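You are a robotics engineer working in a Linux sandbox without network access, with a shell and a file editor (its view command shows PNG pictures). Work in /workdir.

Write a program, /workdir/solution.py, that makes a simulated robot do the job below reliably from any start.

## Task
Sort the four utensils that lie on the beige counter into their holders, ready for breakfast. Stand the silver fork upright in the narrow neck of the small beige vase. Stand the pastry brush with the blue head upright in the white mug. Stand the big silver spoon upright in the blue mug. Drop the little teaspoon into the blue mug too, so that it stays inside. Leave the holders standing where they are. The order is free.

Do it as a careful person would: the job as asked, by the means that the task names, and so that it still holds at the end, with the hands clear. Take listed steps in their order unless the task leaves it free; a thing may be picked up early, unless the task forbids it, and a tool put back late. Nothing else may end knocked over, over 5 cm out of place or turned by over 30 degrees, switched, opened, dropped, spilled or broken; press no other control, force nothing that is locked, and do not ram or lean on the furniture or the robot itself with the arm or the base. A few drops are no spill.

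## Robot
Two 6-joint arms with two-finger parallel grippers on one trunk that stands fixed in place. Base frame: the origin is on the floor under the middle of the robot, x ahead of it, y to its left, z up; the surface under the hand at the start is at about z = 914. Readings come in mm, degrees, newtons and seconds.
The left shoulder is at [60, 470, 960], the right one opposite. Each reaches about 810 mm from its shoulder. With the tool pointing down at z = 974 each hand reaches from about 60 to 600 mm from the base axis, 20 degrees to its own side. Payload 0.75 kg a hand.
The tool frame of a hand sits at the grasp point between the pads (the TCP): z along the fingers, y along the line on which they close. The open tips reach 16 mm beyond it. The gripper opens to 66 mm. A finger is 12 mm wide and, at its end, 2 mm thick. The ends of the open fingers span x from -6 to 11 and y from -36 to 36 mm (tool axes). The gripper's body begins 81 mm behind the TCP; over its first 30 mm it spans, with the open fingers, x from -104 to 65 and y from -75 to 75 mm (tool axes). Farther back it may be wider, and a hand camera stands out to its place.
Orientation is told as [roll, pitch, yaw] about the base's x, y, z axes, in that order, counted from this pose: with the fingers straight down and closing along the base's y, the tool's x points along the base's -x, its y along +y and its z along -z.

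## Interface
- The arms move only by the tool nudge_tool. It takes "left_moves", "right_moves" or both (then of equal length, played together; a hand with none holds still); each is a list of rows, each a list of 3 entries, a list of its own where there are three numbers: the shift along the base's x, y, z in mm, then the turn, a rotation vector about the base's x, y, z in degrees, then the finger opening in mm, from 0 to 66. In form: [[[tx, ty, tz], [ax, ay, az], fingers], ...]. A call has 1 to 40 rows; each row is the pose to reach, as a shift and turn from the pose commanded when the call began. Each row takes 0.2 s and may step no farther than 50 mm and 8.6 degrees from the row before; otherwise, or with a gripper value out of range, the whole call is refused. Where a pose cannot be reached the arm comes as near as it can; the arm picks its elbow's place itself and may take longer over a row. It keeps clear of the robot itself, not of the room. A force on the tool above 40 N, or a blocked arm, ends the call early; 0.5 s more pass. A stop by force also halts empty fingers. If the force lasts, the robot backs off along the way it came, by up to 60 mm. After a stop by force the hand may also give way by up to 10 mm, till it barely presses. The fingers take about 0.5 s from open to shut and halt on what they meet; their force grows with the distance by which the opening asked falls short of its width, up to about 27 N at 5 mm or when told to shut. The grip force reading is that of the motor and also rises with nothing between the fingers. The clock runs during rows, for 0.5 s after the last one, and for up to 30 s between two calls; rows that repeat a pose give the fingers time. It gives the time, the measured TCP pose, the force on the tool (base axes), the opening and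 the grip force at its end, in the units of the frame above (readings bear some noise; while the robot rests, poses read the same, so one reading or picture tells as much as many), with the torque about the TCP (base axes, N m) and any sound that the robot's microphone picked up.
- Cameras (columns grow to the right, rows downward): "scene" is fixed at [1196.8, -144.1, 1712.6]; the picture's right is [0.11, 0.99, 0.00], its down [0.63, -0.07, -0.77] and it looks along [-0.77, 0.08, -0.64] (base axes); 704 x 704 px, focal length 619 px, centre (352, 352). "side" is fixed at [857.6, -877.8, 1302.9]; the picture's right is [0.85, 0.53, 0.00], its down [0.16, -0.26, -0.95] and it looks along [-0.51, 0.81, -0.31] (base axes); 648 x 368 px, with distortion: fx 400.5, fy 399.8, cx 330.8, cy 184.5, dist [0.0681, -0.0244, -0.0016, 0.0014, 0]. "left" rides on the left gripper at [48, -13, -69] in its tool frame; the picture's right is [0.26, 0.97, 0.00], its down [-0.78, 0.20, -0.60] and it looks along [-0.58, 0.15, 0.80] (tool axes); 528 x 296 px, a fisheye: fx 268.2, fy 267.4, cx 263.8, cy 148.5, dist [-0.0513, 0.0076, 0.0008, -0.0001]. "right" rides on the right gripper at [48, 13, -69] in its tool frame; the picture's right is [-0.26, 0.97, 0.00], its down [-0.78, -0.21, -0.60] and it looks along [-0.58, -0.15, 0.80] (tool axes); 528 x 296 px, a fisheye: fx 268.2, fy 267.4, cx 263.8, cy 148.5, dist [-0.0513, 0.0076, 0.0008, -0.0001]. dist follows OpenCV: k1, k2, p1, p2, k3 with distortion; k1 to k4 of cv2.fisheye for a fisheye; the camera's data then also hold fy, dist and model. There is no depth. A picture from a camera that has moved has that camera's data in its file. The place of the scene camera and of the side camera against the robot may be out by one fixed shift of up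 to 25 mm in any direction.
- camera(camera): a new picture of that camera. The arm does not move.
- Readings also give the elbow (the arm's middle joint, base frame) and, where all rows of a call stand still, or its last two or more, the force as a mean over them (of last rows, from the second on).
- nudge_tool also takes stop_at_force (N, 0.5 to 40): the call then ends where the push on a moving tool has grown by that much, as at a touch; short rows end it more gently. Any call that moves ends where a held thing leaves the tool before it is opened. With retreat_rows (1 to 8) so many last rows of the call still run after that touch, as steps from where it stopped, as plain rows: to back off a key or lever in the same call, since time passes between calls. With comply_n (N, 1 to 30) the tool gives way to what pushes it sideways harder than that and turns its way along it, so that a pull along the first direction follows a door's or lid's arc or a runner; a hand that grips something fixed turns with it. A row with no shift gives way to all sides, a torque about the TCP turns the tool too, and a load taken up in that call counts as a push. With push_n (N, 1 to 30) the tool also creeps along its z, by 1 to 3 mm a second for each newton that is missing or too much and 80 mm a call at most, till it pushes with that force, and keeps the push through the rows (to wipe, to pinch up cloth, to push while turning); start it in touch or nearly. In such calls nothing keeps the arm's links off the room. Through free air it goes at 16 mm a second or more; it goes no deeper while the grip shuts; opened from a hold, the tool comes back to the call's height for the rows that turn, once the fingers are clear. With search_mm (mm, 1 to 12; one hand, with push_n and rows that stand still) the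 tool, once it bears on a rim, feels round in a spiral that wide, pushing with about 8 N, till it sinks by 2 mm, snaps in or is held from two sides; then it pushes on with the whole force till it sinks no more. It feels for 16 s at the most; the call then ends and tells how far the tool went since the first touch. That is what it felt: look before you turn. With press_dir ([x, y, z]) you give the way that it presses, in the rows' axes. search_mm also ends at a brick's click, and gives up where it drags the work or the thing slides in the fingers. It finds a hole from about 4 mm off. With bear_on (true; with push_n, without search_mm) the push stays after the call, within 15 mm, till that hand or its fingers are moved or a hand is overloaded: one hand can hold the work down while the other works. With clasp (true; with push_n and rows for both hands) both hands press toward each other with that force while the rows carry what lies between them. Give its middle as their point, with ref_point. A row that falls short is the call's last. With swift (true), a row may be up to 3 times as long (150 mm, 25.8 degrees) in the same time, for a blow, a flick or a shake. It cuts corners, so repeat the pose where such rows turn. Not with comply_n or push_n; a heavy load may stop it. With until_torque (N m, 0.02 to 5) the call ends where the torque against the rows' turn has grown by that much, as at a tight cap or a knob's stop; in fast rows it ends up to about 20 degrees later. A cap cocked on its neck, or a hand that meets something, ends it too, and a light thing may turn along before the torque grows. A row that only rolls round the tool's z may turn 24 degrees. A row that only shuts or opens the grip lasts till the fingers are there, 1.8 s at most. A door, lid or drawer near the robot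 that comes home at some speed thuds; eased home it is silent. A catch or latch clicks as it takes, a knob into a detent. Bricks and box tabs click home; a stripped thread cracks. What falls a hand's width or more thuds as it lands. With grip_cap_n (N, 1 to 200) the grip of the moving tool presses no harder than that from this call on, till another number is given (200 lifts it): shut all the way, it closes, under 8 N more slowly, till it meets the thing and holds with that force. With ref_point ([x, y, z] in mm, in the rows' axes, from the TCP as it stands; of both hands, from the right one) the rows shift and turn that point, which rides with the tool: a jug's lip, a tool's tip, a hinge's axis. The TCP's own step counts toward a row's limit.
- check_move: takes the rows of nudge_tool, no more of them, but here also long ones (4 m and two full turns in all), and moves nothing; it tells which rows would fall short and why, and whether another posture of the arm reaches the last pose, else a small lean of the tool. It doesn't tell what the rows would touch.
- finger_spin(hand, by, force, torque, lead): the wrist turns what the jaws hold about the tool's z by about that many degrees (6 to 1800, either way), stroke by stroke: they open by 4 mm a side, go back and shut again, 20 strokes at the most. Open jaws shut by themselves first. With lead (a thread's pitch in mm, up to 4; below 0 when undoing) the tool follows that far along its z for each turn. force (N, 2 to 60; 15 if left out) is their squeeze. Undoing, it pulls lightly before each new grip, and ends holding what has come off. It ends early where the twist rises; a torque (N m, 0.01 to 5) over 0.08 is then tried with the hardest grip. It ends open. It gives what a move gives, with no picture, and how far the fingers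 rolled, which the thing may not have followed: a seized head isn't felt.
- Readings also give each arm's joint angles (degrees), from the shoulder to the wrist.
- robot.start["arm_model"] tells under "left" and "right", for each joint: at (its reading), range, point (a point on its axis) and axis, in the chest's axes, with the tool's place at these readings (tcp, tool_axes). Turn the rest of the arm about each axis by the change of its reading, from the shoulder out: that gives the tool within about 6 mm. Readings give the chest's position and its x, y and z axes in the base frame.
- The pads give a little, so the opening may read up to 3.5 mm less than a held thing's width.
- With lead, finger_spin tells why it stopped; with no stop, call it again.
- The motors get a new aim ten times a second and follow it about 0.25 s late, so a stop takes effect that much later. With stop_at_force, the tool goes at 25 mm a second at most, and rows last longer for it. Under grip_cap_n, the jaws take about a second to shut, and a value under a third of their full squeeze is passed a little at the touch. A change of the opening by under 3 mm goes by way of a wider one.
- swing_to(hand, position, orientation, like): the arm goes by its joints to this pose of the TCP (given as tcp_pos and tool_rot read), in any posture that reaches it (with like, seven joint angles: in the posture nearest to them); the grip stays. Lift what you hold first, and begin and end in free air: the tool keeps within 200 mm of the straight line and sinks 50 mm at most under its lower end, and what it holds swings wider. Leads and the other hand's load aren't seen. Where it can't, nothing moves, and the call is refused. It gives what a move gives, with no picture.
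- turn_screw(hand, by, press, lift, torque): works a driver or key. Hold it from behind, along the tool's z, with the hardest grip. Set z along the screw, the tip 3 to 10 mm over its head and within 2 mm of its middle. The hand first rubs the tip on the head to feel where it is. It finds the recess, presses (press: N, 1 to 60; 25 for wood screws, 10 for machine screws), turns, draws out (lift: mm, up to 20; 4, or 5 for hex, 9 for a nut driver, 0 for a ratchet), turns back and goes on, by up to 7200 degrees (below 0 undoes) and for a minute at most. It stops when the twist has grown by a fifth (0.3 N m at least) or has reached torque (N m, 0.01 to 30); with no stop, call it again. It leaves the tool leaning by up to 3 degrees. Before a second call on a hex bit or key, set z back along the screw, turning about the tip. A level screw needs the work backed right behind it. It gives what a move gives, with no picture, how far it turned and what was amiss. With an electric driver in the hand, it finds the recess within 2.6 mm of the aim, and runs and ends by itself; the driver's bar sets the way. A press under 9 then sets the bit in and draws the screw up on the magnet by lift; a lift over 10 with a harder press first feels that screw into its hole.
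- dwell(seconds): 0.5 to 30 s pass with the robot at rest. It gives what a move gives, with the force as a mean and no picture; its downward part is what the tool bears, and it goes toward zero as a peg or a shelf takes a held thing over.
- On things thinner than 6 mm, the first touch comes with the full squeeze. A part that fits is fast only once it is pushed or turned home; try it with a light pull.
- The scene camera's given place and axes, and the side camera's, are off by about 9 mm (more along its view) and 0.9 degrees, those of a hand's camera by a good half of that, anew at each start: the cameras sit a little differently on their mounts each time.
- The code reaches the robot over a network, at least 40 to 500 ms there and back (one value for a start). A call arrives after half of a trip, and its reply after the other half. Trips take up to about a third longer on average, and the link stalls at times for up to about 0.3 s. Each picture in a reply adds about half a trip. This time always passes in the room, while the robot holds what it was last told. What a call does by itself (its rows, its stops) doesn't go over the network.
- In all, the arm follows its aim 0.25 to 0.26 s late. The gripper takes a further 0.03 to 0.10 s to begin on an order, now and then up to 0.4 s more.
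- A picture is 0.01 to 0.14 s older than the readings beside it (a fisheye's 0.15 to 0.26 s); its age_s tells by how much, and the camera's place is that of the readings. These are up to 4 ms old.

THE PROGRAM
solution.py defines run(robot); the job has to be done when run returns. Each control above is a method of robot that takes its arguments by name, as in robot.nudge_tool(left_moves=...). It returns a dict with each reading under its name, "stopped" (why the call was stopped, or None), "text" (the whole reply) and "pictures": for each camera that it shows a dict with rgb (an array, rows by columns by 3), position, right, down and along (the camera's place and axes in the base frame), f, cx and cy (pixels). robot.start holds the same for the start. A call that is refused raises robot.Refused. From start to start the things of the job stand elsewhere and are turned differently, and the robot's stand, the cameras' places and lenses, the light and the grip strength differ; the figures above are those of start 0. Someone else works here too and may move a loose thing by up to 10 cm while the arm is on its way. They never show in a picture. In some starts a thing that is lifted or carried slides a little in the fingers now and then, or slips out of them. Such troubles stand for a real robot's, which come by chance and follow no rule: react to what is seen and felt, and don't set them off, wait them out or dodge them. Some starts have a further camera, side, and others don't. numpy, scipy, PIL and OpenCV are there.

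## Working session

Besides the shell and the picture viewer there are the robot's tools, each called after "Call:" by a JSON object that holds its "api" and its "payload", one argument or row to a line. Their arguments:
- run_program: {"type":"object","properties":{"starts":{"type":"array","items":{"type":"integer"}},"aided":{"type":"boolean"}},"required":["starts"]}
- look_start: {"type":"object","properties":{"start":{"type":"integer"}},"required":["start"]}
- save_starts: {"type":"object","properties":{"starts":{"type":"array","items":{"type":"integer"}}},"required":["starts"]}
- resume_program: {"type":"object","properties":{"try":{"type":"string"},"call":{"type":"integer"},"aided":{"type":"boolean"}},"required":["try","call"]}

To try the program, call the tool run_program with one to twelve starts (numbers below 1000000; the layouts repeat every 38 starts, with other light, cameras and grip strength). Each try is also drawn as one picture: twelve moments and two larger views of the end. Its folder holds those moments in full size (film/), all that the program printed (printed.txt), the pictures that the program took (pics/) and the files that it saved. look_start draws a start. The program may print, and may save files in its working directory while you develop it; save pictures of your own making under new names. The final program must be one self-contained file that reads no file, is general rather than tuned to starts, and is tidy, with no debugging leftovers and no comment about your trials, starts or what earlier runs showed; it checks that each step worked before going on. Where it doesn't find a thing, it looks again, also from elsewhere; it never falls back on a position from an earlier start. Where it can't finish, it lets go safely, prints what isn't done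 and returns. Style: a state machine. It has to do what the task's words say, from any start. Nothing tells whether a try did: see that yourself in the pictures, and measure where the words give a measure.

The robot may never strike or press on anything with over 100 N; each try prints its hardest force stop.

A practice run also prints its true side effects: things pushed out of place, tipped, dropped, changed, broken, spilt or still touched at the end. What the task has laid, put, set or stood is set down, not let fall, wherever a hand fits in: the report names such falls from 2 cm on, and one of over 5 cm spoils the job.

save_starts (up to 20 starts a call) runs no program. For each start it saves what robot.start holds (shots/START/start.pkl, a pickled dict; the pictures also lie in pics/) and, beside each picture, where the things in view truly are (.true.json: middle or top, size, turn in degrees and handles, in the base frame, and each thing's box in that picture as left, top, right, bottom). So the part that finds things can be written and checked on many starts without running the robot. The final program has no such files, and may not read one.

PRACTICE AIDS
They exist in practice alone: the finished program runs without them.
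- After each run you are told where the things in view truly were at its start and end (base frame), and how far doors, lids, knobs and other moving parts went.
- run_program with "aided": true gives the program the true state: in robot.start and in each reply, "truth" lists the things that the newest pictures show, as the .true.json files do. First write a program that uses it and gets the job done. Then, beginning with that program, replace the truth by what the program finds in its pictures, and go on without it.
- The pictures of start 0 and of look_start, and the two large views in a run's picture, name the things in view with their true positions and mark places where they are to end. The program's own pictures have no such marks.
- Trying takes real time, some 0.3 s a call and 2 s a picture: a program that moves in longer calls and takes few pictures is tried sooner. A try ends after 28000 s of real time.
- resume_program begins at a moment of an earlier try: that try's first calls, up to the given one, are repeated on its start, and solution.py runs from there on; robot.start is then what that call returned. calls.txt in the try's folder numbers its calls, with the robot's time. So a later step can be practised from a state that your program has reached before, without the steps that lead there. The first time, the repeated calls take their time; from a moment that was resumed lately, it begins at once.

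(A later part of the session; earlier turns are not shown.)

View /workdir/tmp/m.png

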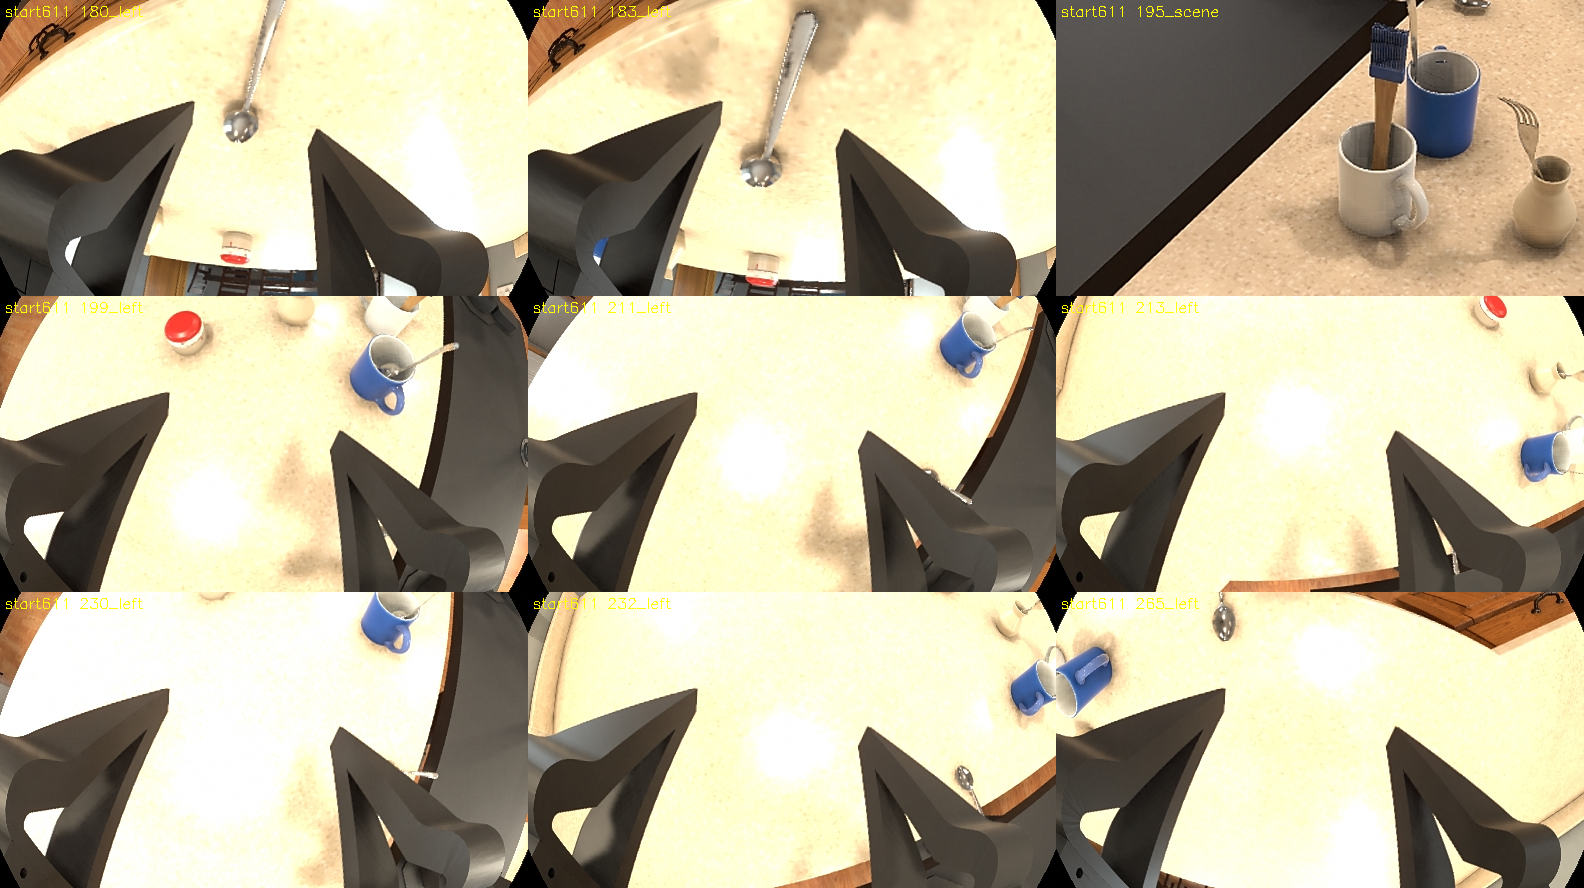

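```bash
cd /workdir && sed -n 558,1090p solution.py
```

```text
def cover(view, solids):
    """How far each pixel sees before the robot or one of the convex solids is in the way."""
    if "cover" not in view.cache:
        depth = np.full(view.rgb.shape[:2], 1e4, np.float32)
        far = norm(view.robot[:, :3] - view.pose.p)
        for k in np.argsort(-far):
            if (view.robot[k, :3] - view.pose.p) @ view.pose.R[:, 2] > 0.3 * far[k]:
                radius = (view.robot[k, 3] + 3) / far[k] * view.focal[0] + 2
                cv2.circle(depth, view.project(view.robot[k, :3]).astype(int).tolist(), int(radius),
                           float(far[k] - view.robot[k, 3] / 2), -1)
        if view.name in HANDS:
            depth[own_fingers(view)] = 0
        depth[:3] = depth[-3:] = depth[:, :3] = depth[:, -3:] = 0
        view.cache["cover"] = depth
    depth = view.cache["cover"].copy()
    for solid in solids:
        if ((solid - view.pose.p) @ view.pose.R[:, 2]).min() > 0:
            patch = np.zeros(depth.shape, np.uint8)
            cv2.fillConvexPoly(patch, cv2.convexHull(view.project(solid).round().astype(np.int32)), 1)
            patch = grow(patch, 2)
            depth[patch] = np.minimum(depth[patch], norm(solid - view.pose.p).min() - 20)
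    return depth


def is_blue(rgb):
    return rgb[..., 2] > 1.15 * rgb[..., 0] + 4.0


def is_red(rgb):
    return (rgb[..., 0] > 1.7 * rgb[..., 1]) & (rgb[..., 2] > 0.6 * rgb[..., 1])


@dataclass
class Sighting:
    pose: Pose
    quality: float
    seen: float
    values: np.ndarray = None


class Evidence:
    """What some views tell about a thing that is near the given pose.

    If the thing may be in a holder, `mouth` gives the middle and the radius of that holder's opening.
    """

    def __init__(self, views, outline, pose, solids, mouth=None):
        self.parts, self.mouth = [], mouth
        for view in views:
            ends, depth = outline(view, pose), cover(view, solids)
            middles = pose.apply(ends.mean(0))
            far = norm(middles - view.pose.p)
            if (sample(depth, view.project(middles), cv2.INTER_NEAREST) > far).mean() > 0.1:
                self.parts.append((view, ends, depth, far))

    def through_mouth(self, view, points):
        """Whether the points are above the rim, or seen through the opening."""
        middle, radius = self.mouth
        depth, sight = middle[2] - points[..., 2:], view.pose.p - points
        crossing = points + sight * depth / np.maximum(sight[..., 2:], 1.0)
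        return (depth[..., 0] < 0) | ((norm(crossing - middle) < radius) & (depth[..., 0] < 2 * radius))

    def measure(self, poses, slack):
        """For each pose: how well edges run along its outline, and how much of that is in sight."""
        agreement = seen = np.zeros(len(poses.p))
        for view, ends, depth, far in self.parts:
            pixel = far.mean() / view.focal[0]
            sigma = max(0.7, round(slack / pixel * 2) / 2)
            if sigma not in view.cache:
                view.cache[sigma] = edge_field(view.rgb, sigma)
            first, last = view.project(poses.apply(ends[0])), view.project(poses.apply(ends[1]))
            u, v = np.moveaxis(unit(last - first), -1, 0)
            edges = sample(view.cache[sigma], (first + last) / 2)
            along = np.tanh(edges[..., 0] * (v * v - u * u) - edges[..., 1] * 2 * u * v)
            shown = (sample(depth, (first + last) / 2, cv2.INTER_NEAREST) > far) * 1.5 / (0.3 + pixel)
            if self.mouth:
                shown *= self.through_mouth(view, poses.apply(ends.mean(0)))
            agreement, seen = agreement + (along * shown).mean(1), seen + shown.mean(1)
        return agreement, seen

    def scores(self, poses, slack):
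        agreement, seen = self.measure(poses, slack)
        return agreement - CHANCE * seen

    def climb(self, pose_of, start, spans):
        """Refines parameters, three at a time, as far as the views give a reason to; and tells what is then seen."""
        values, blocks = start, []
        for first in range(0, len(spans), 3):
            blocks.append(np.unique(STEPS @ np.eye(3, len(spans), first), axis=0) * spans)
        for scale, slack in ((1.0, 2.5), (0.5, 1.5), (0.25, 1.0), (0.1, 1.0)):
            for steps in blocks:
                trials = values + scale * steps
                scores = self.scores(pose_of(trials), slack) - 0.01 * norm((trials - start) / spans) ** 2
                values = trials[scores.argmax()]
        agreement, seen = self.measure(pose_of(values[None]), 1.0)
        return Sighting(pose_of(values), agreement[0] / (seen[0] + 0.1), seen[0], values)

    def search(self, pose_of, trials, spans, expected, doubt=np.inf):
        """Refines what is expected and the most promising of many trials; those must be clearly better to win."""
        def surprise(values):
            return 0.02 * norm((values - expected) / doubt) ** 2

        found, scores = [self.climb(pose_of, expected, spans)], self.scores(pose_of(trials), 2.5) - surprise(trials)
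        for _ in range(5):
            start = trials[scores.argmax()]
            found.append(self.climb(pose_of, start, spans))
            scores[abs((trials - start) / spans).max(1) < 1.6] = -np.inf
        weights = np.array([(one.quality - CHANCE) * one.seen - surprise(one.values) for one in found])
        return found[weights.argmax() if weights.max() > 1.25 * weights[0] + 0.08 else 0]

    def share(self, test, points):
        """The part of these points' sightings whose colour passes the test; a middling one if they are hidden."""
        passed, seen = 0.1, 0.3
        for view, _, depth, _ in self.parts:
            pixels = view.project(points(view))
            shown = sample(depth, pixels, cv2.INTER_NEAREST) > norm(points(view) - view.pose.p)
            passed, seen = passed + (shown & test(sample(view.rgb, pixels))).sum(), seen + shown.sum()
        return passed / seen


def from_above(views, chart, height, solids, feature):
    """A feature of all views, laid together on a level plane; steep and near views count most."""
    points = chart.points(COUNTER + height)
    total, weights = np.zeros((2,) + chart.shape + (1,), np.float32)
    for view in views:
        pixels, far = view.project(points), norm(points - view.pose.p)
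        shown = sample(cover(view, solids), pixels, cv2.INTER_NEAREST) > far
        if shown.sum() > 200:
            steep = (view.pose.p[2] - points[..., 2]) / far
            weight = (shown * steep ** 2 / (0.5 + far / view.focal[0]))[..., None].astype(np.float32)
            total, weights = total + weight * feature(view, pixels, shown), weights + weight
    return total / (weights + 0.03)


def level_edges(view, pixels, shown):
    return np.tanh(edge_field(sample(view.rgb, pixels), 0.8, shown))


def level_stains(view, pixels, shown):
    """How much darker or greyer than the counter around it each place is, away from the counter's edges."""
    rgb = sample(blur(view.rgb, 0.8), pixels)
    usual = np.median(rgb[shown], axis=0).astype(np.uint8)
    around = cv2.medianBlur(np.where(shown[..., None], rgb, usual), 31)
    light, tint = np.moveaxis(np.log((rgb + 25.0) / (around + 25.0)) @ LIGHT_AND_TINT, -1, 0)
    stains = np.clip(np.maximum(-2.5 * light, 0) + np.maximum(3 * tint, -tint) - 0.15, 0, 1)
    return (stains * ~grow((around < 0.55 * usual).any(2), 4))[..., None].astype(np.float32)


def rim_kernel(shape, step):
    size = int(max(shape.lips) / step) + 4
    x, y = np.mgrid[-size:size + 1, -size:size + 1] * step + 1e-6
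    band = sum(np.exp(-((np.hypot(x, y) - radius) / 2.0) ** 2) for radius in shape.lips) / (x * x + y * y)
    return np.dstack([band * (y * y - x * x), band * 2 * x * y]).astype(np.float32)


def stain_kernel(shape, step, yaw):
    size = int(shape.length / 2 / step) + 7
    x, y = np.mgrid[-size:size + 1, -size:size + 1] * step
    s, aside = x * cosd(yaw) + y * sind(yaw) + shape.length / 2, abs(y * cosd(yaw) - x * sind(yaw))
    outside = np.maximum(aside - shape.half_width(s), abs(s - shape.length / 2) - shape.length / 2)
    weight = 1 / (5 + shape.half_width(s))
    inner, margin = np.clip(1 - outside / 3, 0, 1) * weight, ((outside > 6) & (outside < 18)) * weight
    return (inner / inner.sum() - margin / margin.sum())[..., None].astype(np.float32)


def likely_places(image, chart, kernels, count):
    """The (x, y, yaw) at which the kernels, given by their yaw, answer best."""
    yaws, places = np.array(list(kernels)), []
    scores = np.array([sum(cv2.filter2D(image[..., k], -1, kernel[..., k], borderType=cv2.BORDER_CONSTANT)
                           for k in range(kernel.shape[2])) for kernel in kernels.values()])
    for _ in range(count):
        k, i, j = np.unravel_index(scores.argmax(), scores.shape)
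        places.append(np.array([*chart.xy[i, j], yaws[k]]))
        offset = chart.points(0.0) - [*chart.xy[i, j], 0.0]
        in_line = (norm(offset) <= 100) & (norm(np.cross(offset, heading(yaws[k]))) <= 15) & (len(yaws) > 1)
        scores[abs(wrap(yaws - yaws[k])) < 45] *= (norm(offset) > 25) & ~in_line
    return places


def counter_edge(scene):
    """The x at which the counter begins."""
    chart = Chart(3.0, (90.0, -500.0), (700.0, 500.0))
    rgb = sample(scene.rgb, scene.project(chart.points())).astype(np.float32)
    usual = np.median(rgb[-60:][rgb[-60:].max(2) > 0], axis=0)
    pale = (rgb > 0.62 * usual).all(2).mean(1)
    return chart.xy[3 + np.argmax(pale[6:] - pale[:-6]), 0, 0]


def upright_at(xy):
    return Pose(on_counter(xy), np.broadcast_to(np.eye(3), xy.shape[:-1] + (3, 3)))


def fit_holder(name, views, xy, solids):
    shape = HOLDERS[name]
    evidence = Evidence(views, lambda view, pose: shape.outline(view, pose.p), upright_at(xy), solids)
    found = evidence.climb(upright_at, xy, [6.0, 6.0])
    place = found.pose.p

    def wall(view):
        facing = heading(bearing(view.pose.p - place) + np.linspace(-50, 50, 5))
        return place + np.concatenate([shape.radius * facing + height * UP for height in (25, 45, 65)])

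    if name == "timer":
        found.quality *= min(1.0, 2 * evidence.share(is_red, lambda view: place + ring(20, 58, 8)))
    else:
        blue = min(1.0, 3 * evidence.share(is_blue, wall))
        found.quality *= blue if name == "blue mug" else 1 - blue
    return found


def find_holder(name, views, chart, solids):
    shape = HOLDERS[name]
    edges = from_above(views, chart, shape.height, solids, level_edges)
    places = likely_places(edges, chart, {0: rim_kernel(shape, chart.step)}, 4)
    return max((fit_holder(name, views, place[:2], solids) for place in places), key=lambda found: found.quality)


def find_handle(views, place, solids):
    """The direction in which a mug's handle points."""
    arcs = [HANDLE[:, :3] + [0, aside, 0] + out * unit(HANDLE[:, :3] - [40, 0, 52])
            for aside, out in ((-6, 0), (6, 0), (0, -5), (0, 5))]
    ends = np.concatenate([pieces(arc, 8.0) for arc in arcs], 1)
    yaws = np.arange(0.0, 360.0, 4.0)
    whole = np.concatenate([ends @ about(2, yaw).T for yaw in (0, 90, 180, 270)], 1)
    evidence = Evidence(views, lambda view, pose: whole, upright_at(place[:2]), solids)
    evidence.parts = [(view, ends, depth, np.full(ends.shape[1], far.max())) for view, _, depth, far in evidence.parts]
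    return yaws[evidence.scores(Pose(np.tile(place, (len(yaws), 1)), about(2, yaws)), 1.5).argmax()]


def lying_at(shape, roll):
    """Poses of a utensil that rests on the counter with this roll, from (x, y, yaw) of its middle."""
    rest = Pose([-shape.length / 2, 0, 0], about(0, roll))
    if roll:
        tilted = Pose(np.zeros(3), about(1, np.linspace(-12, 12, 97))) @ rest
        depths = shape.thickness / 2 * abs(cosd(roll)) - tilted.apply(shape.skin)[..., 2].min(1)
        rest = tilted[depths.argmin()].shifted(depths.min() * UP)
    return lambda place: Pose(on_counter(place[..., :2]), about(2, place[..., 2])) @ rest


def nearest_rest(shape, axes):
    return shape.rests[np.argmax(axes[2, 1] * sind(shape.rests) + axes[2, 2] * cosd(shape.rests))]


def place_of(name, lying):
    return np.r_[lying.point([UTENSILS[name].length / 2, 0, 0])[:2], bearing(lying.R[:, 0])]


def fit_lying(name, views, place, solids, roll):
    shape = UTENSILS[name]
    lying, axes = lying_at(shape, roll), about(2, place[2])
    evidence = Evidence(views, shape.outline, lying(place), solids)
    found = evidence.climb(lambda change: lying(place + change @ axes.T), np.zeros(3), [12.0, 6.0, 4.0])
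    head = found.pose.apply(shape.spine(shape.length * np.linspace(0.77, 0.95, 8)))
    blue = min(1.0, 2 * evidence.share(is_blue, lambda view: head))
    found.quality *= 0.5 + 0.5 * blue if name == "brush" else 1 - 0.3 * blue
    return found


def overlap(name, pose, other, other_pose):
    """Whether two utensils would lie along each other."""
    apart = cdist(pose.apply(UTENSILS[name].balls[:, :3]), other_pose.apply(UTENSILS[other].balls[:, :3]))
    return (apart.min(1) < 14).mean() > 0.35


def find_lying(names, views, chart, solids, known, tumbled):
    """The utensils' likeliest poses, apart from each other and from those known; the tumbled needn't be face up."""
    stains, options = from_above(views, chart, 8.0, solids, level_stains), []
    for name in names:
        kernels = {yaw: stain_kernel(UTENSILS[name], chart.step, yaw) for yaw in range(0, 360, 6)}
        rolls = UTENSILS[name].rests if name in tumbled else [0.0]
        found = [max((fit_lying(name, views, place, solids, roll) for roll in rolls), key=lambda one: one.quality)
                 for place in likely_places(stains, chart, kernels, 8)]
        free = [one for one in found if not any(overlap(name, one.pose, *other) for other in known.items())]
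        nowhere = Sighting(Pose(len(options) * 1e3 * UP, np.eye(3)), 0.0, 0.0)
        options.append([(name, one) for one in [*free, nowhere]])
    clashes = {(id(a), id(b)) for first, second in itertools.combinations(options, 2)
               for a, b in itertools.product(first, second) if overlap(a[0], a[1].pose, b[0], b[1].pose)}
    return dict(max(itertools.product(*options), key=lambda chosen: sum(one.quality for _, one in chosen)
                    - sum((id(a), id(b)) in clashes for a, b in itertools.combinations(chosen, 2))))


def mouth_of(name, place):
    holder = HOLDERS[UTENSILS[name].holder]
    return place + holder.height * UP, holder.lips[0] - 2


def between_pads(name, held):
    """The point of a held utensil's spine at which the pads grip it, in the tool's axes."""
    spine = held.apply(UTENSILS[name].spine(np.arange(UTENSILS[name].length)))
    return spine[norm((spine - [0.0, 0.0, 8.0]) * [1.0, 0.0, 0.3]).argmin()]


def fit_held(name, views, tool, held, place, solids):
    """The utensil's pose in the tool's axes, where it may have slid and swung between the pads."""
    closing, along, pivot = np.array([0.0, 1.0, 0.0]), unit(held.R[:, 0] * [1, 0, 1]), between_pads(name, held)
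    across = np.cross(along, closing)

    def pose_of(change):
        aside, skew, roll, slide, shift, swing = np.moveaxis(change[..., None], -2, 0)
        turned = Pose(pivot + aside * closing, turn(swing * closing) @ turn(skew * across + roll * along))
        return tool @ turned @ Pose(held.p - pivot + slide * along + shift * across, held.R)

    evidence = Evidence(views, UTENSILS[name].outline, tool @ held, solids, mouth_of(name, place))
    trials = choices((-3, 0, 3), (0,), (0,), np.arange(-24, 25, 6), np.arange(-6, 7, 3), np.arange(-44, 45, 2)).T
    found = evidence.search(pose_of, trials, [3.0, 2.0, 8.0, 5.0, 3.0, 2.0], np.zeros(6), [5, 4, 20, 10, 5, 15])
    return replace(found, pose=tool.inverse() @ found.pose)


def rolled(name, held, roll):
    """A held utensil's pose, turned about its length between the pads; turned on edge, they press its spine flat."""
    pivot = Pose(between_pads(name, held), np.eye(3))
    behind, ahead = UTENSILS[name].spine(held.inverse().point(pivot.p)[0] + np.array([-6.0, 6.0]))
    axis = held.R @ unit((ahead - behind) * [1, 0, abs(sind(roll))])
    return pivot.adjusted(np.r_[0, 0, 0, roll * axis]) @ pivot.inverse() @ held


def fit_standing(name, views, place, solids, stance):
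    """The pose of a utensil that stands in its holder, where it was last in the given stance."""
    shape, holder = UTENSILS[name], HOLDERS[UTENSILS[name].holder]
    evidence = Evidence(views, shape.outline, leaning(name, place, stance), solids, mouth_of(name, place))
    most = np.degrees(np.arctan((holder.bore + holder.radius - 5) / holder.depth)) + 3
    trials = choices(np.arange(0, 360, 6), np.arange(2, most, 2), np.arange(0, 360, 45)).T
    return evidence.search(lambda trial: leaning(name, place, np.moveaxis(trial, -1, 0)),
                           trials, [6.0, 2.0, 25.0], stance[:3])


# ------------------------------------------------------------------ planning

LOWEST = np.array([-100.0, -60.0, 26.0, -166.0, 17.0, -166.0])
HIGHEST = np.array([100.0, 66.0, 150.0, 166.0, 118.0, 166.0])
HOME = np.array([0.0, -19.0, 91.0, 0.0, 108.0, 0.0])
TRUNK = (0.0, 0.0, 40.0, 2000.0)
WIDE, AJAR = 66.0, 46.0
PAD_CORNERS = choices((-6, 6), (-AJAR / 2 - 3, AJAR / 2 + 3), (0, 16)).T
RIM_CLEARANCE = 14.0
LEEWAY = 5.0  # a plan is kept while it oversteps its margins by less than this
MOST_SHIFT = 100.0  # how far someone may have moved a thing that is out of sight
NEVER = 1e6
AZIMUTHS = np.arange(0.0, 360.0, 10.0)
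CHANCES = np.random.default_rng(0)


class Halted(Exception):
    """A move could not be made, or ended early."""


@dataclass
class Table:
    """What is known of the things on the counter."""
    edge: float = 0.0
    holders: dict = field(default_factory=dict)
    handles: dict = field(default_factory=dict)
    lying: dict = field(default_factory=dict)
    standing: dict = field(default_factory=dict)
    hindrance: dict = field(default_factory=dict)
    lost: set = field(default_factory=set)

    def solids(self, *but):
        """Convex pieces that make up the holders and what stands in them."""
        solids = [place + np.r_[HOLDERS[name].body, HOLDERS[name].rim[0]]
                  for name, place in self.holders.items() if name not in but]
        for name, pose in self.standing.items():
            skin = UTENSILS[name].skin
            solids += [pose.apply(skin[abs(skin[:, 0] - middle) < 32])
                       for middle in np.arange(80, UTENSILS[name].length + 15, 45) if name not in but]
        return solids

    def has_room(self, name, place):
        """Whether a holder could stand there, beside the others."""
        return all(norm(place - self.holders[other]) > HOLDERS[name].radius + HOLDERS[other].radius - 8
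                   for other in self.holders if other != name)

    def obstacles(self, but=None, robot=()):
        posts = [TRUNK] + [(*place[:2], radius + MOST_SHIFT * (name in self.lost), COUNTER + top)
                           for name, place in self.holders.items() for radius, top in HOLDERS[name].posts]
        balls = [placed(Pose(self.holders[name], about(2, yaw)), HANDLE) for name, yaw in self.handles.items()]
        balls += [placed(pose, UTENSILS[name].balls)
                  for name, pose in [*self.lying.items(), *self.standing.items()] if name != but]
        return Obstacles(np.array(posts), np.concatenate(balls + list(robot) + [[[0.0, 0.0, 0.0, 0.0]]]))


@dataclass
class Obstacles:
    """Upright posts (x, y, radius, top) and balls (x, y, z, radius)."""
    posts: np.ndarray
    balls: np.ndarray

    def gap(self, balls):
        """The least distance from a set of balls (or a stack of sets) to an obstacle."""
        flat, gaps = balls.reshape(-1, 4), []
        for some in np.array_split(flat, 1 + len(flat) // 5000):
            aside = cdist(some[:, :2], self.posts[:, :2]) - self.posts[:, 2]
            over = some[:, 2:3] - self.posts[:, 3]
            to_posts = np.hypot(np.maximum(aside, 0), np.maximum(over, 0)) + np.minimum(np.maximum(aside, over), 0)
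            to_balls = cdist(some[:, :3], self.balls[:, :3]) - self.balls[:, 3]
            gaps.append(np.c_[to_posts, to_balls].min(1) - some[:, 3])
        return np.concatenate(gaps).reshape(balls.shape[:-1]).min(-1)


def headroom(balls):
    return (balls[..., 2] - balls[..., 3]).min(-1) - COUNTER


def lack(amount, wanted, least):
    """A cost that is 0 down to the wanted amount, 1 at the least and forbidding below it."""
    return np.where(amount < least, NEVER, np.clip((wanted - amount) / (wanted - least), 0, None) ** 2)


def strain(q, leeway=0.0):
    """The cost of postures near the joints' limits, the full stretch or the wrist's singularity."""
    return lack(np.minimum(q - LOWEST, HIGHEST - q).min(-1), 16.0, -leeway)


def posture_cost(hand, pose, on_tool, obstacles, wanted=25.0, least=6.0, leeway=0.0):
    """Joint angles for a stack of tool poses, and what they cost in strain and closeness."""
    q = inverse(hand, pose)
    cost = strain(q, leeway)
    usable = cost < NEVER
    if usable.any():
        balls = np.concatenate([placed(pose[usable], on_tool), arm_balls(hand, q[usable])], -2)
        cost[usable] += 3 * lack(obstacles.gap(balls), wanted, least - leeway)
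        cost[usable] += lack(headroom(balls[:, 2 * len(FINGER):]), 20.0, 5.0)
    return q, cost


def slanted(tilt, roll, facing):
    """A tool's axes in a utensil's: pointing at its face, tilted toward its foot, rolled about its length."""
    return about(0, roll) @ about(1, tilt) @ about(2, facing) @ TOOL_DOWN


def pick_poses(name, lying, options):
    """Tool poses with the fingertips on the counter, shut on the utensil."""
    shape, (station, tilt, roll, facing) = UTENSILS[name], options
    R = about(2, bearing(lying.R[:, 0])) @ slanted(tilt, roll, facing)
    spine = lying.apply(shape.spine(station))
    x, y, z = np.moveaxis(R[..., 2, :], -1, 0)
    height = 16.3 * -z + np.maximum(6.2 * x, -10.3 * x) + (shape.half_width(station) + 2) * abs(y)
    return Pose(spine + R[..., 2] * ((COUNTER + height - spine[..., 2]) / z)[..., None], R)


def above(hand, pose, height):
    """The pose raised from the counter and, higher up, drawn a little toward the shoulder."""
    return pose.shifted(height * UP + 0.25 * max(0.0, height - 30) * unit((SHOULDER[hand] - pose.p) * [1, 1, 0]))


def stoop_costs(hand, poses, obstacles, leeway=0.0):
    """What it costs to bring the open fingers down to each of these poses at the counter."""
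    return np.max([posture_cost(hand, above(hand, poses, height), hand_balls(AJAR), obstacles, 22.0, 4.0, leeway)[1]
                   for height in (0.0, 30.0, 80.0)], axis=0)


def pick_costs(hand, name, lying, options, obstacles, leeway=0.0):
    poses, (station, tilt, roll, _) = pick_poses(name, lying, options), options
    raised_finger = 2 * UTENSILS[name].half_width(station) * sind(roll)
    slant = (roll / 12) ** 2 + (raised_finger / 3.5) ** 2 + (tilt / 50) ** 4
    return poses, stoop_costs(hand, poses, obstacles, leeway) + slant


def descending(name, place, stances, rise):
    """Poses of the utensil on its way into the holder, where it comes nearer to the wall as it goes down."""
    bore = HOLDERS[UTENSILS[name].holder].bore
    return leaning(name, place, stances, 1.5 + min(rise / (2.4 * bore), 1.0) * (3.5 + bore / 4), rise)


def stand_poses(name, place, held, stances, rise=0.0):
    """Tool poses that stand the utensil as it is held, and how much higher than asked the rim keeps the fingers."""
    holder, tool = HOLDERS[UTENSILS[name].holder], descending(name, place, stances, rise) @ held.inverse().spread()
    drop = np.maximum(COUNTER + holder.height + RIM_CLEARANCE - tool.apply(PAD_CORNERS)[..., 2].min(-1), 0)
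    return tool.shifted(drop[..., None] * UP), drop


def hover_rise(name):
    holder = HOLDERS[UTENSILS[name].holder]
    return holder.height - holder.floor + 22.0


def withdrawn(pose, distance):
    return pose.shifted(-distance * pose.R[..., 2])


def backed_off(pose, distance):
    return pose.shifted(distance * (0.2 * UP - unit(pose.R[..., 2] * [1, 1, 0.6])))


def all_stances(name, table):
    hindrance = table.hindrance.get(name, np.zeros(len(AZIMUTHS)))
    return np.array([(azimuth, lean, roll, cost + extra) for azimuth, extra in zip(AZIMUTHS, hindrance)
                     for lean, roll, cost in UTENSILS[name].stances]).T


def stand_costs(hand, name, table, held, stances, leeway=0.0):
    """What each stance costs, for one way of holding the utensil or for a stack of them."""
    place, obstacles, top = table.holders[UTENSILS[name].holder], table.obstacles(name), hover_rise(name)
    slender = Obstacles(np.array([TRUNK]), obstacles.balls)  # these may fit between the open fingers
    poses, drop = stand_poses(name, place, held, stances)
    flat = Pose(poses.p.reshape(-1, 3), poses.R.reshape(-1, 3, 3))
    descent = [flat.shifted(rise * UP) for rise in (0.0, top / 2, top)]
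    stages = [(pose, hand_balls(0.0), slender) for pose in descent]
    stages += [(pose, hand_balls(AJAR), obstacles) for pose in (*descent, backed_off(flat, 50.0))]
    cost = np.max([posture_cost(hand, *stage, 22.0, 5.0, leeway)[1] for stage in stages], 0)
    gap = slender.gap(np.concatenate([placed(descending(name, place, stances, rise), UTENSILS[name].balls)
                                      for rise in (0, 30, 60)], 1))
    crowding = np.interp(gap, [-16.0 - leeway, -13.0, -7.0, 0.0, 7.0, 14.0], [9.0, 9.0, 2.2, 1.0, 0.25, 0.0], NEVER)
    falling = lack(-drop, 0.0, (-40.0 if name == "teaspoon" else -13.0) - leeway)
    return cost.reshape(drop.shape) + stances[3] + crowding + falling


def least_stand_costs(hand, name, table, held):
    """What standing will cost with grips that are yet to be made, and may turn out a little differently."""
    return stand_costs(hand, name, table, held, all_stances(name, table), -LEEWAY / 2).min(-1)


def hindrance(name, follower, table):
    """For each azimuth of a utensil's lean: how much harder than usual it makes it to add another to the holder."""
    place, grips, costs = table.holders[UTENSILS[name].holder], neck_grips(follower, tilts=(0, 20, 40)), []
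    for azimuth in AZIMUTHS:
        pose = leaning(name, place, np.array([azimuth, *UTENSILS[name].stances[0]]))
        then = replace(table, standing={**table.standing, name: pose})
        costs.append(min(least_stand_costs(hand, follower, then, grips).min() for hand in HANDS))
    costs = np.clip(costs, 3.5, 18.0)
    return costs - costs.min()


def neck_grips(name, stations=(0,), tilts=(0, 10, 20, 30, 40), rolls=(0, 180)):
    """Ways to take a utensil in the air, this far beyond its neck, as poses of the utensil in the tool's axes."""
    shape, (station, tilt, roll, facing) = UTENSILS[name], choices(stations, tilts, rolls, (0, 180))
    return Pose(shape.spine(shape.neck + station), slanted(tilt, roll, facing)).inverse()


def passing_costs(giver, name, table, held):
    """What it costs the other hand to take the utensil by each of the neck grips, and to stand it."""
    grips, balls, palm = neck_grips(name), hand_balls(AJAR), 2 * len(FINGER)
```

```bash
cd /workdir && cmp solution.py tmp/final_044.py && echo same; cat tmp/rp.py; cat dev/debug.py; cat build.sh; ls runs/045_start611 dev src
```

```text
same
import sys,glob,json,pickle
exec(''.join(open(f).read() for f in sorted(glob.glob('/workdir/src/[a-z]_*.py'))))
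np.set_printoptions(suppress=True,precision=2,linewidth=200)
def pic(run,i):
    f=glob.glob(f'/workdir/runs/{run}/pics/{i}*.png')[0]; d=json.load(open(f[:-3]+'json')); d['rgb']=cv2.imread(f)[...,::-1].copy(); return f.split('_')[-1][:-4],d
class R: pass
def setup(run):
    n=int(run.split('start')[1]); r=R(); r.start=pickle.load(open(f'/workdir/shots/{n%38}/start.pkl','rb'))
    mount=Calibration(r.start).mount
    for c in ('scene','left','right'): r.start['pictures'][c]=pic(run,'000_'+c)[1]
    job=Job(r); b=job.body; b.calibration.mount=mount
    ids=sorted(f.split('/')[-1][:-4] for f in glob.glob(f'/workdir/runs/{run}/pics/*.png') if not f.split('/')[-1].startswith('000'))
    views=[b.view(c,r.start['pictures'][c]) for c in ('scene',*HANDS)]
    job.table.edge=counter_edge(views[0]); b.calibration.set_reference(views.pop(0))
    for k in range(5): views+=look(job,run,ids[2*k:2*k+2])
    for h in HANDS: b.arms[h].q=HOME
    views+=look(job,run,ids[10:11]); b.learn(views); job.table.edge=counter_edge(views[-1]); job.find_missing(views)
    return job,ids[11:]
def look(job,run,ids):
    ps=[pic(run,i) for i in ids]; b=job.body
    for c,p in ps:
        if c in HANDS: b.arms[c].q=b.view(c,p).joints
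    return [b.view(c,p) for c,p in ps]
if __name__=='__main__':
    run='035_start366'; job,ids=setup(run); print(job.table.holders)
    for g in (['124','125'],['128','129'],['143','144']):
        v=look(job,run,g)
        for vs in (v,v[:1]):
          for n,p in job.table.holders.items():
            s=job.table.solids(n); f=fit_holder(n,vs,p[:2],s); e=find_holder(n,vs,job.around(p,170,2.),s)
            print(g,len(vs),n,'%.2f %.2f'%(f.quality,f.seen),f.pose.p[:2],'| %.2f %.2f'%(e.quality,e.seen),e.pose.p[:2])


# ===== practice only =====
import sys, pickle, time, traceback, os
np.set_printoptions(suppress=True, linewidth=200, precision=1)
LOG = []
_out = open('debug.txt', 'w') if 'DRY' not in globals() else sys.stdout; _print = print
def print(*a):
    _print(*a, file=_out); _out.flush()
    if _out is not sys.stdout and (str(a[0]).startswith(('Not done', 'Interrupted', 'END', 'Traceback'))): _print(*a)
def _things(T):
    o = {}; mugs = sorted([t for t in T if t['name'] == 'mug'], key=lambda t: t['centre'][1])
    for t in T:
        if 'size' in t: o[{'small vase': 'vase', 'pastry brush': 'brush'}.get(t['name'], t['name'])] = t
    return o
class Proxy:
    def __init__(s, r):
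        s.r = r; s.start = r.start; s.Refused = r.Refused; LOG.append(('start', {}, r.start)); s.n = 0; s.truth = r.start.get('truth')
    def __getattr__(s, name):
        def call(**k):
            r = getattr(s.r, name)(**k); s.n += 1
            q = {a: b for a, b in r.items() if a != 'pictures'}
            q['pictures'] = {c: {**p, 'rgb': cv2.imencode('.png', np.ascontiguousarray(p['rgb']))[1]} for c, p in r.get('pictures', {}).items()}
            LOG.append((name, k, q))
            if r.get('truth'): s.truth = r['truth']
            if r.get('stopped'): print('   [%d] STOPPED' % s.n, r['stopped'])
            return r
        return call
def _wrap(cls, name, after=None, before=None):
    f = getattr(cls, name) if not isinstance(cls, dict) else cls[name]
    def g(*a, **k):
        if before: before(*a, **k)
        r = f(*a, **k)
        if after: after(r, *a, **k)
        return r
    g.__name__ = name
    if isinstance(cls, dict): cls[name] = g
    else: setattr(cls, name, g)
T0 = time.time(); JOB = [None]
def _n(): return JOB[0].body.robot.n
def _pp(P): return (P.p.copy(), P.R.copy())
def _enter(state):
    def before(job):
        JOB[0] = job
        print('[%d] t=%.0f real=%.0f cpu=%.0f %s %s %s %s' % (_n(), job.body.reading['time'], time.time() - T0, time.process_time(), state.upper(), job.name, job.hand, job.option if state in ('approach', 'grasp') else job.stances.get(job.name)))
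        LOG.append(('state', dict(state=state, name=job.name, hand=job.hand, option=job.option, held=job.held and _pp(job.held), errors=job.body.calibration.errors.copy(),
                                  holders=dict(job.table.holders), handles=dict(job.table.handles), edge=job.table.edge, lying={n: _pp(p) for n, p in job.table.lying.items()},
                                  standing={n: _pp(p) for n, p in job.table.standing.items()}), {}))
    return before
for _s in ('survey choose inspect search approach grasp route hand_over set_down carry watch aim lower release verify retake recover report review give_up').split():
    if hasattr(Job, _s): _wrap(Job, _s, before=_enter(_s))
def _truth(name, pose):
    T = JOB[0].body.robot.truth
    t = _things(T).get(name) if T else None
    if not t: return ''
    c = pose.apply(UTENSILS[name].edge[0]); c = pose.point((UTENSILS[name].edge[0].min(0) + UTENSILS[name].edge[0].max(0)) / 2)
    d = unit(np.array(t['centre']) - t['handles'][0])
    return ' | vs truth dc %s z %s/%s tilt %s yaw %s (%.0f,%.0f)' % (c - t['centre'], np.array([f(pose.apply(UTENSILS[name].edge[0])[:, 2]) for f in (min, max)]), t['foot_top_z'], t['tilt'], t['yaw'], np.degrees(np.arcsin(pose.R[2, 0])), bearing(pose.R[:, 0]))
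def _held(r, name, views, tool, held, place, solids):
    sh = UTENSILS[name]
    print('   [%d] held q=%.2f seen=%.1f foot moved %s tcp-in-utensil %s w=%.1f%s' % (_n(), r.quality, r.seen, r.pose.p - held.p, r.pose.inverse().p, JOB[0].body.width(JOB[0].hand), _truth(name, tool @ r.pose)))
    LOG.append(('held', dict(name=name, tool=_pp(tool), held=_pp(held), found=_pp(r.pose), quality=r.quality, n=len(views), hand=JOB[0].hand), {}))
_wrap(globals(), 'fit_held', _held)
def _stand(r, name, views, place, solids, stance):
    line = unit(r.pose.R @ (UTENSILS[name].spine(UTENSILS[name].neck) - UTENSILS[name].spine(0.0)))
    print('   [%d] standing %s %s q=%.2f seen=%.1f lean %.0f az %.0f%s' % (_n(), name, stance[:3], r.quality, r.seen, np.degrees(np.arccos(line[2])), bearing(line), _truth(name, r.pose)))
    LOG.append(('standing', dict(name=name, found=_pp(r.pose), quality=r.quality, n=len(views), place=place, stance=stance), {}))
_wrap(globals(), 'fit_standing', _stand)
_wrap(globals(), 'find_lying', lambda r, *a: [print('   [%d] found %s q=%.2f seen=%.1f at %s up %.0f%s' % (_n(), n, s.quality, s.seen, place_of(n, s.pose), s.pose.R[2, 2], _truth(n, s.pose))) for n, s in r.items()])
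_wrap(globals(), 'find_holder', lambda r, n, *a: print('   [%d] found %s q=%.2f seen=%.1f at %s' % (_n(), n, r.quality, r.seen, r.pose.p[:2])))
_wrap(globals(), 'plan_pick', lambda r, n, l, t, d=True, retries=0: d and print('   plan', n, r))
_wrap(Job, 'track_holders', lambda r, job, v: print('   [%d] holders' % _n(), {n[:5]: p[:2].round().tolist() for n, p in job.table.holders.items()}, 'unseen', set(job.table.holders) - r[0] or '', 'MOVED %s %s' % (r[1], job.table.handles) if r[1] else ''))
_wrap(Job, 'holders_in_place', lambda r, job, v: r or print('   [%d] NOT IN PLACE, lost' % _n(), job.table.lost))
_wrap(Job, 'look_at_holders', lambda r, job, h, n: print('   [%d] LOOKED FOR' % _n(), n))
_wrap(Body, 'learn', lambda r, b, v: print('   calib ties', len(b.calibration.ties), b.calibration.errors if len(v) > 4 else ''))
def _reach(r, b, hand, pose, *a):
    t = b.tool(hand); print('   [%d] reach %s %s err %s %.1f F %s w %.1f' % (_n(), hand[0], pose.p, t.p - pose.p, norm(turn_vector(t.R @ pose.R.T)), b.reading[hand + '_contact_force'], b.width(hand)))
_wrap(Body, 'reach', _reach)
_wrap(Body, 'touch_down', _reach)
_wrap(Body, 'nudge', lambda r, b, h, p: sys._getframe(2).f_code.co_name != 'reach' and _reach(r, b, h, p))
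def _glide(r, b, ways):
    for h, w in ways.items(): print('   [%d] glide %s vias %d to %s err %s' % (_n(), h[0], len(w) - 1, np.round(w[-1]), b.tool(h).p - forward(h, np.array(w[-1])).p))
_wrap(Body, 'glide', _glide)
_wrap(Body, 'play', lambda r, b, aims, *m: LOG.append(('played', {h: (inverse(h, b.arms[h].command), b.arms[h].q.copy()) for h in aims}, {})))
_wrap(Body, 'grip', lambda r, b, h, *o: print('   [%d] grip %s %.0f -> %.1f/%.1f F %s z %.1f' % (_n(), h[0], o[-1], b.width(h), b.squeeze(h), b.reading[h + '_contact_force'], b.tool(h).p[2])))
_wrap(Job, 'see_lying', lambda r, job, v: print('   [%d] lying q=%.2f%s' % (_n(), r, _truth(job.name, job.table.lying[job.name]))))
_run = run
def run(robot):
    try:
        globals().get('variant', lambda r: 0)(robot)
        _run(Proxy(robot))
    except Exception:
        print("Traceback " + traceback.format_exc()[-500:])
    finally:
        import resource; print('END real=%.0f cpu=%.0f mem=%.0f' % (time.time() - T0, time.process_time(), resource.getrusage(0).ru_maxrss / 1e3))
        pickle.dump(LOG, open('log.pkl', 'wb'))
#!/bin/bash
cd /workdir
cat src/[a-z]_*.py > solution.py
[ "$1" = final ] || cat dev/debug.py $1 >> solution.py
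python -c "import ast;ast.parse(open('solution.py').read())" && wc -l solution.py
dev:
base.py
base2.py
debug.py
kin.py
layouts.py
probe.py
v_belief.py
v_cycle.py
v_resume.py
v_slant.py
v_stop.py
variants.py

runs/045_start611:
calls.txt
film
film.png
pics
printed.txt
solution.py

src:
a_geom.py
b_calib.py
c_shapes.py
d_sight.py
e_plan.py
f_body.py
g_job.py
```

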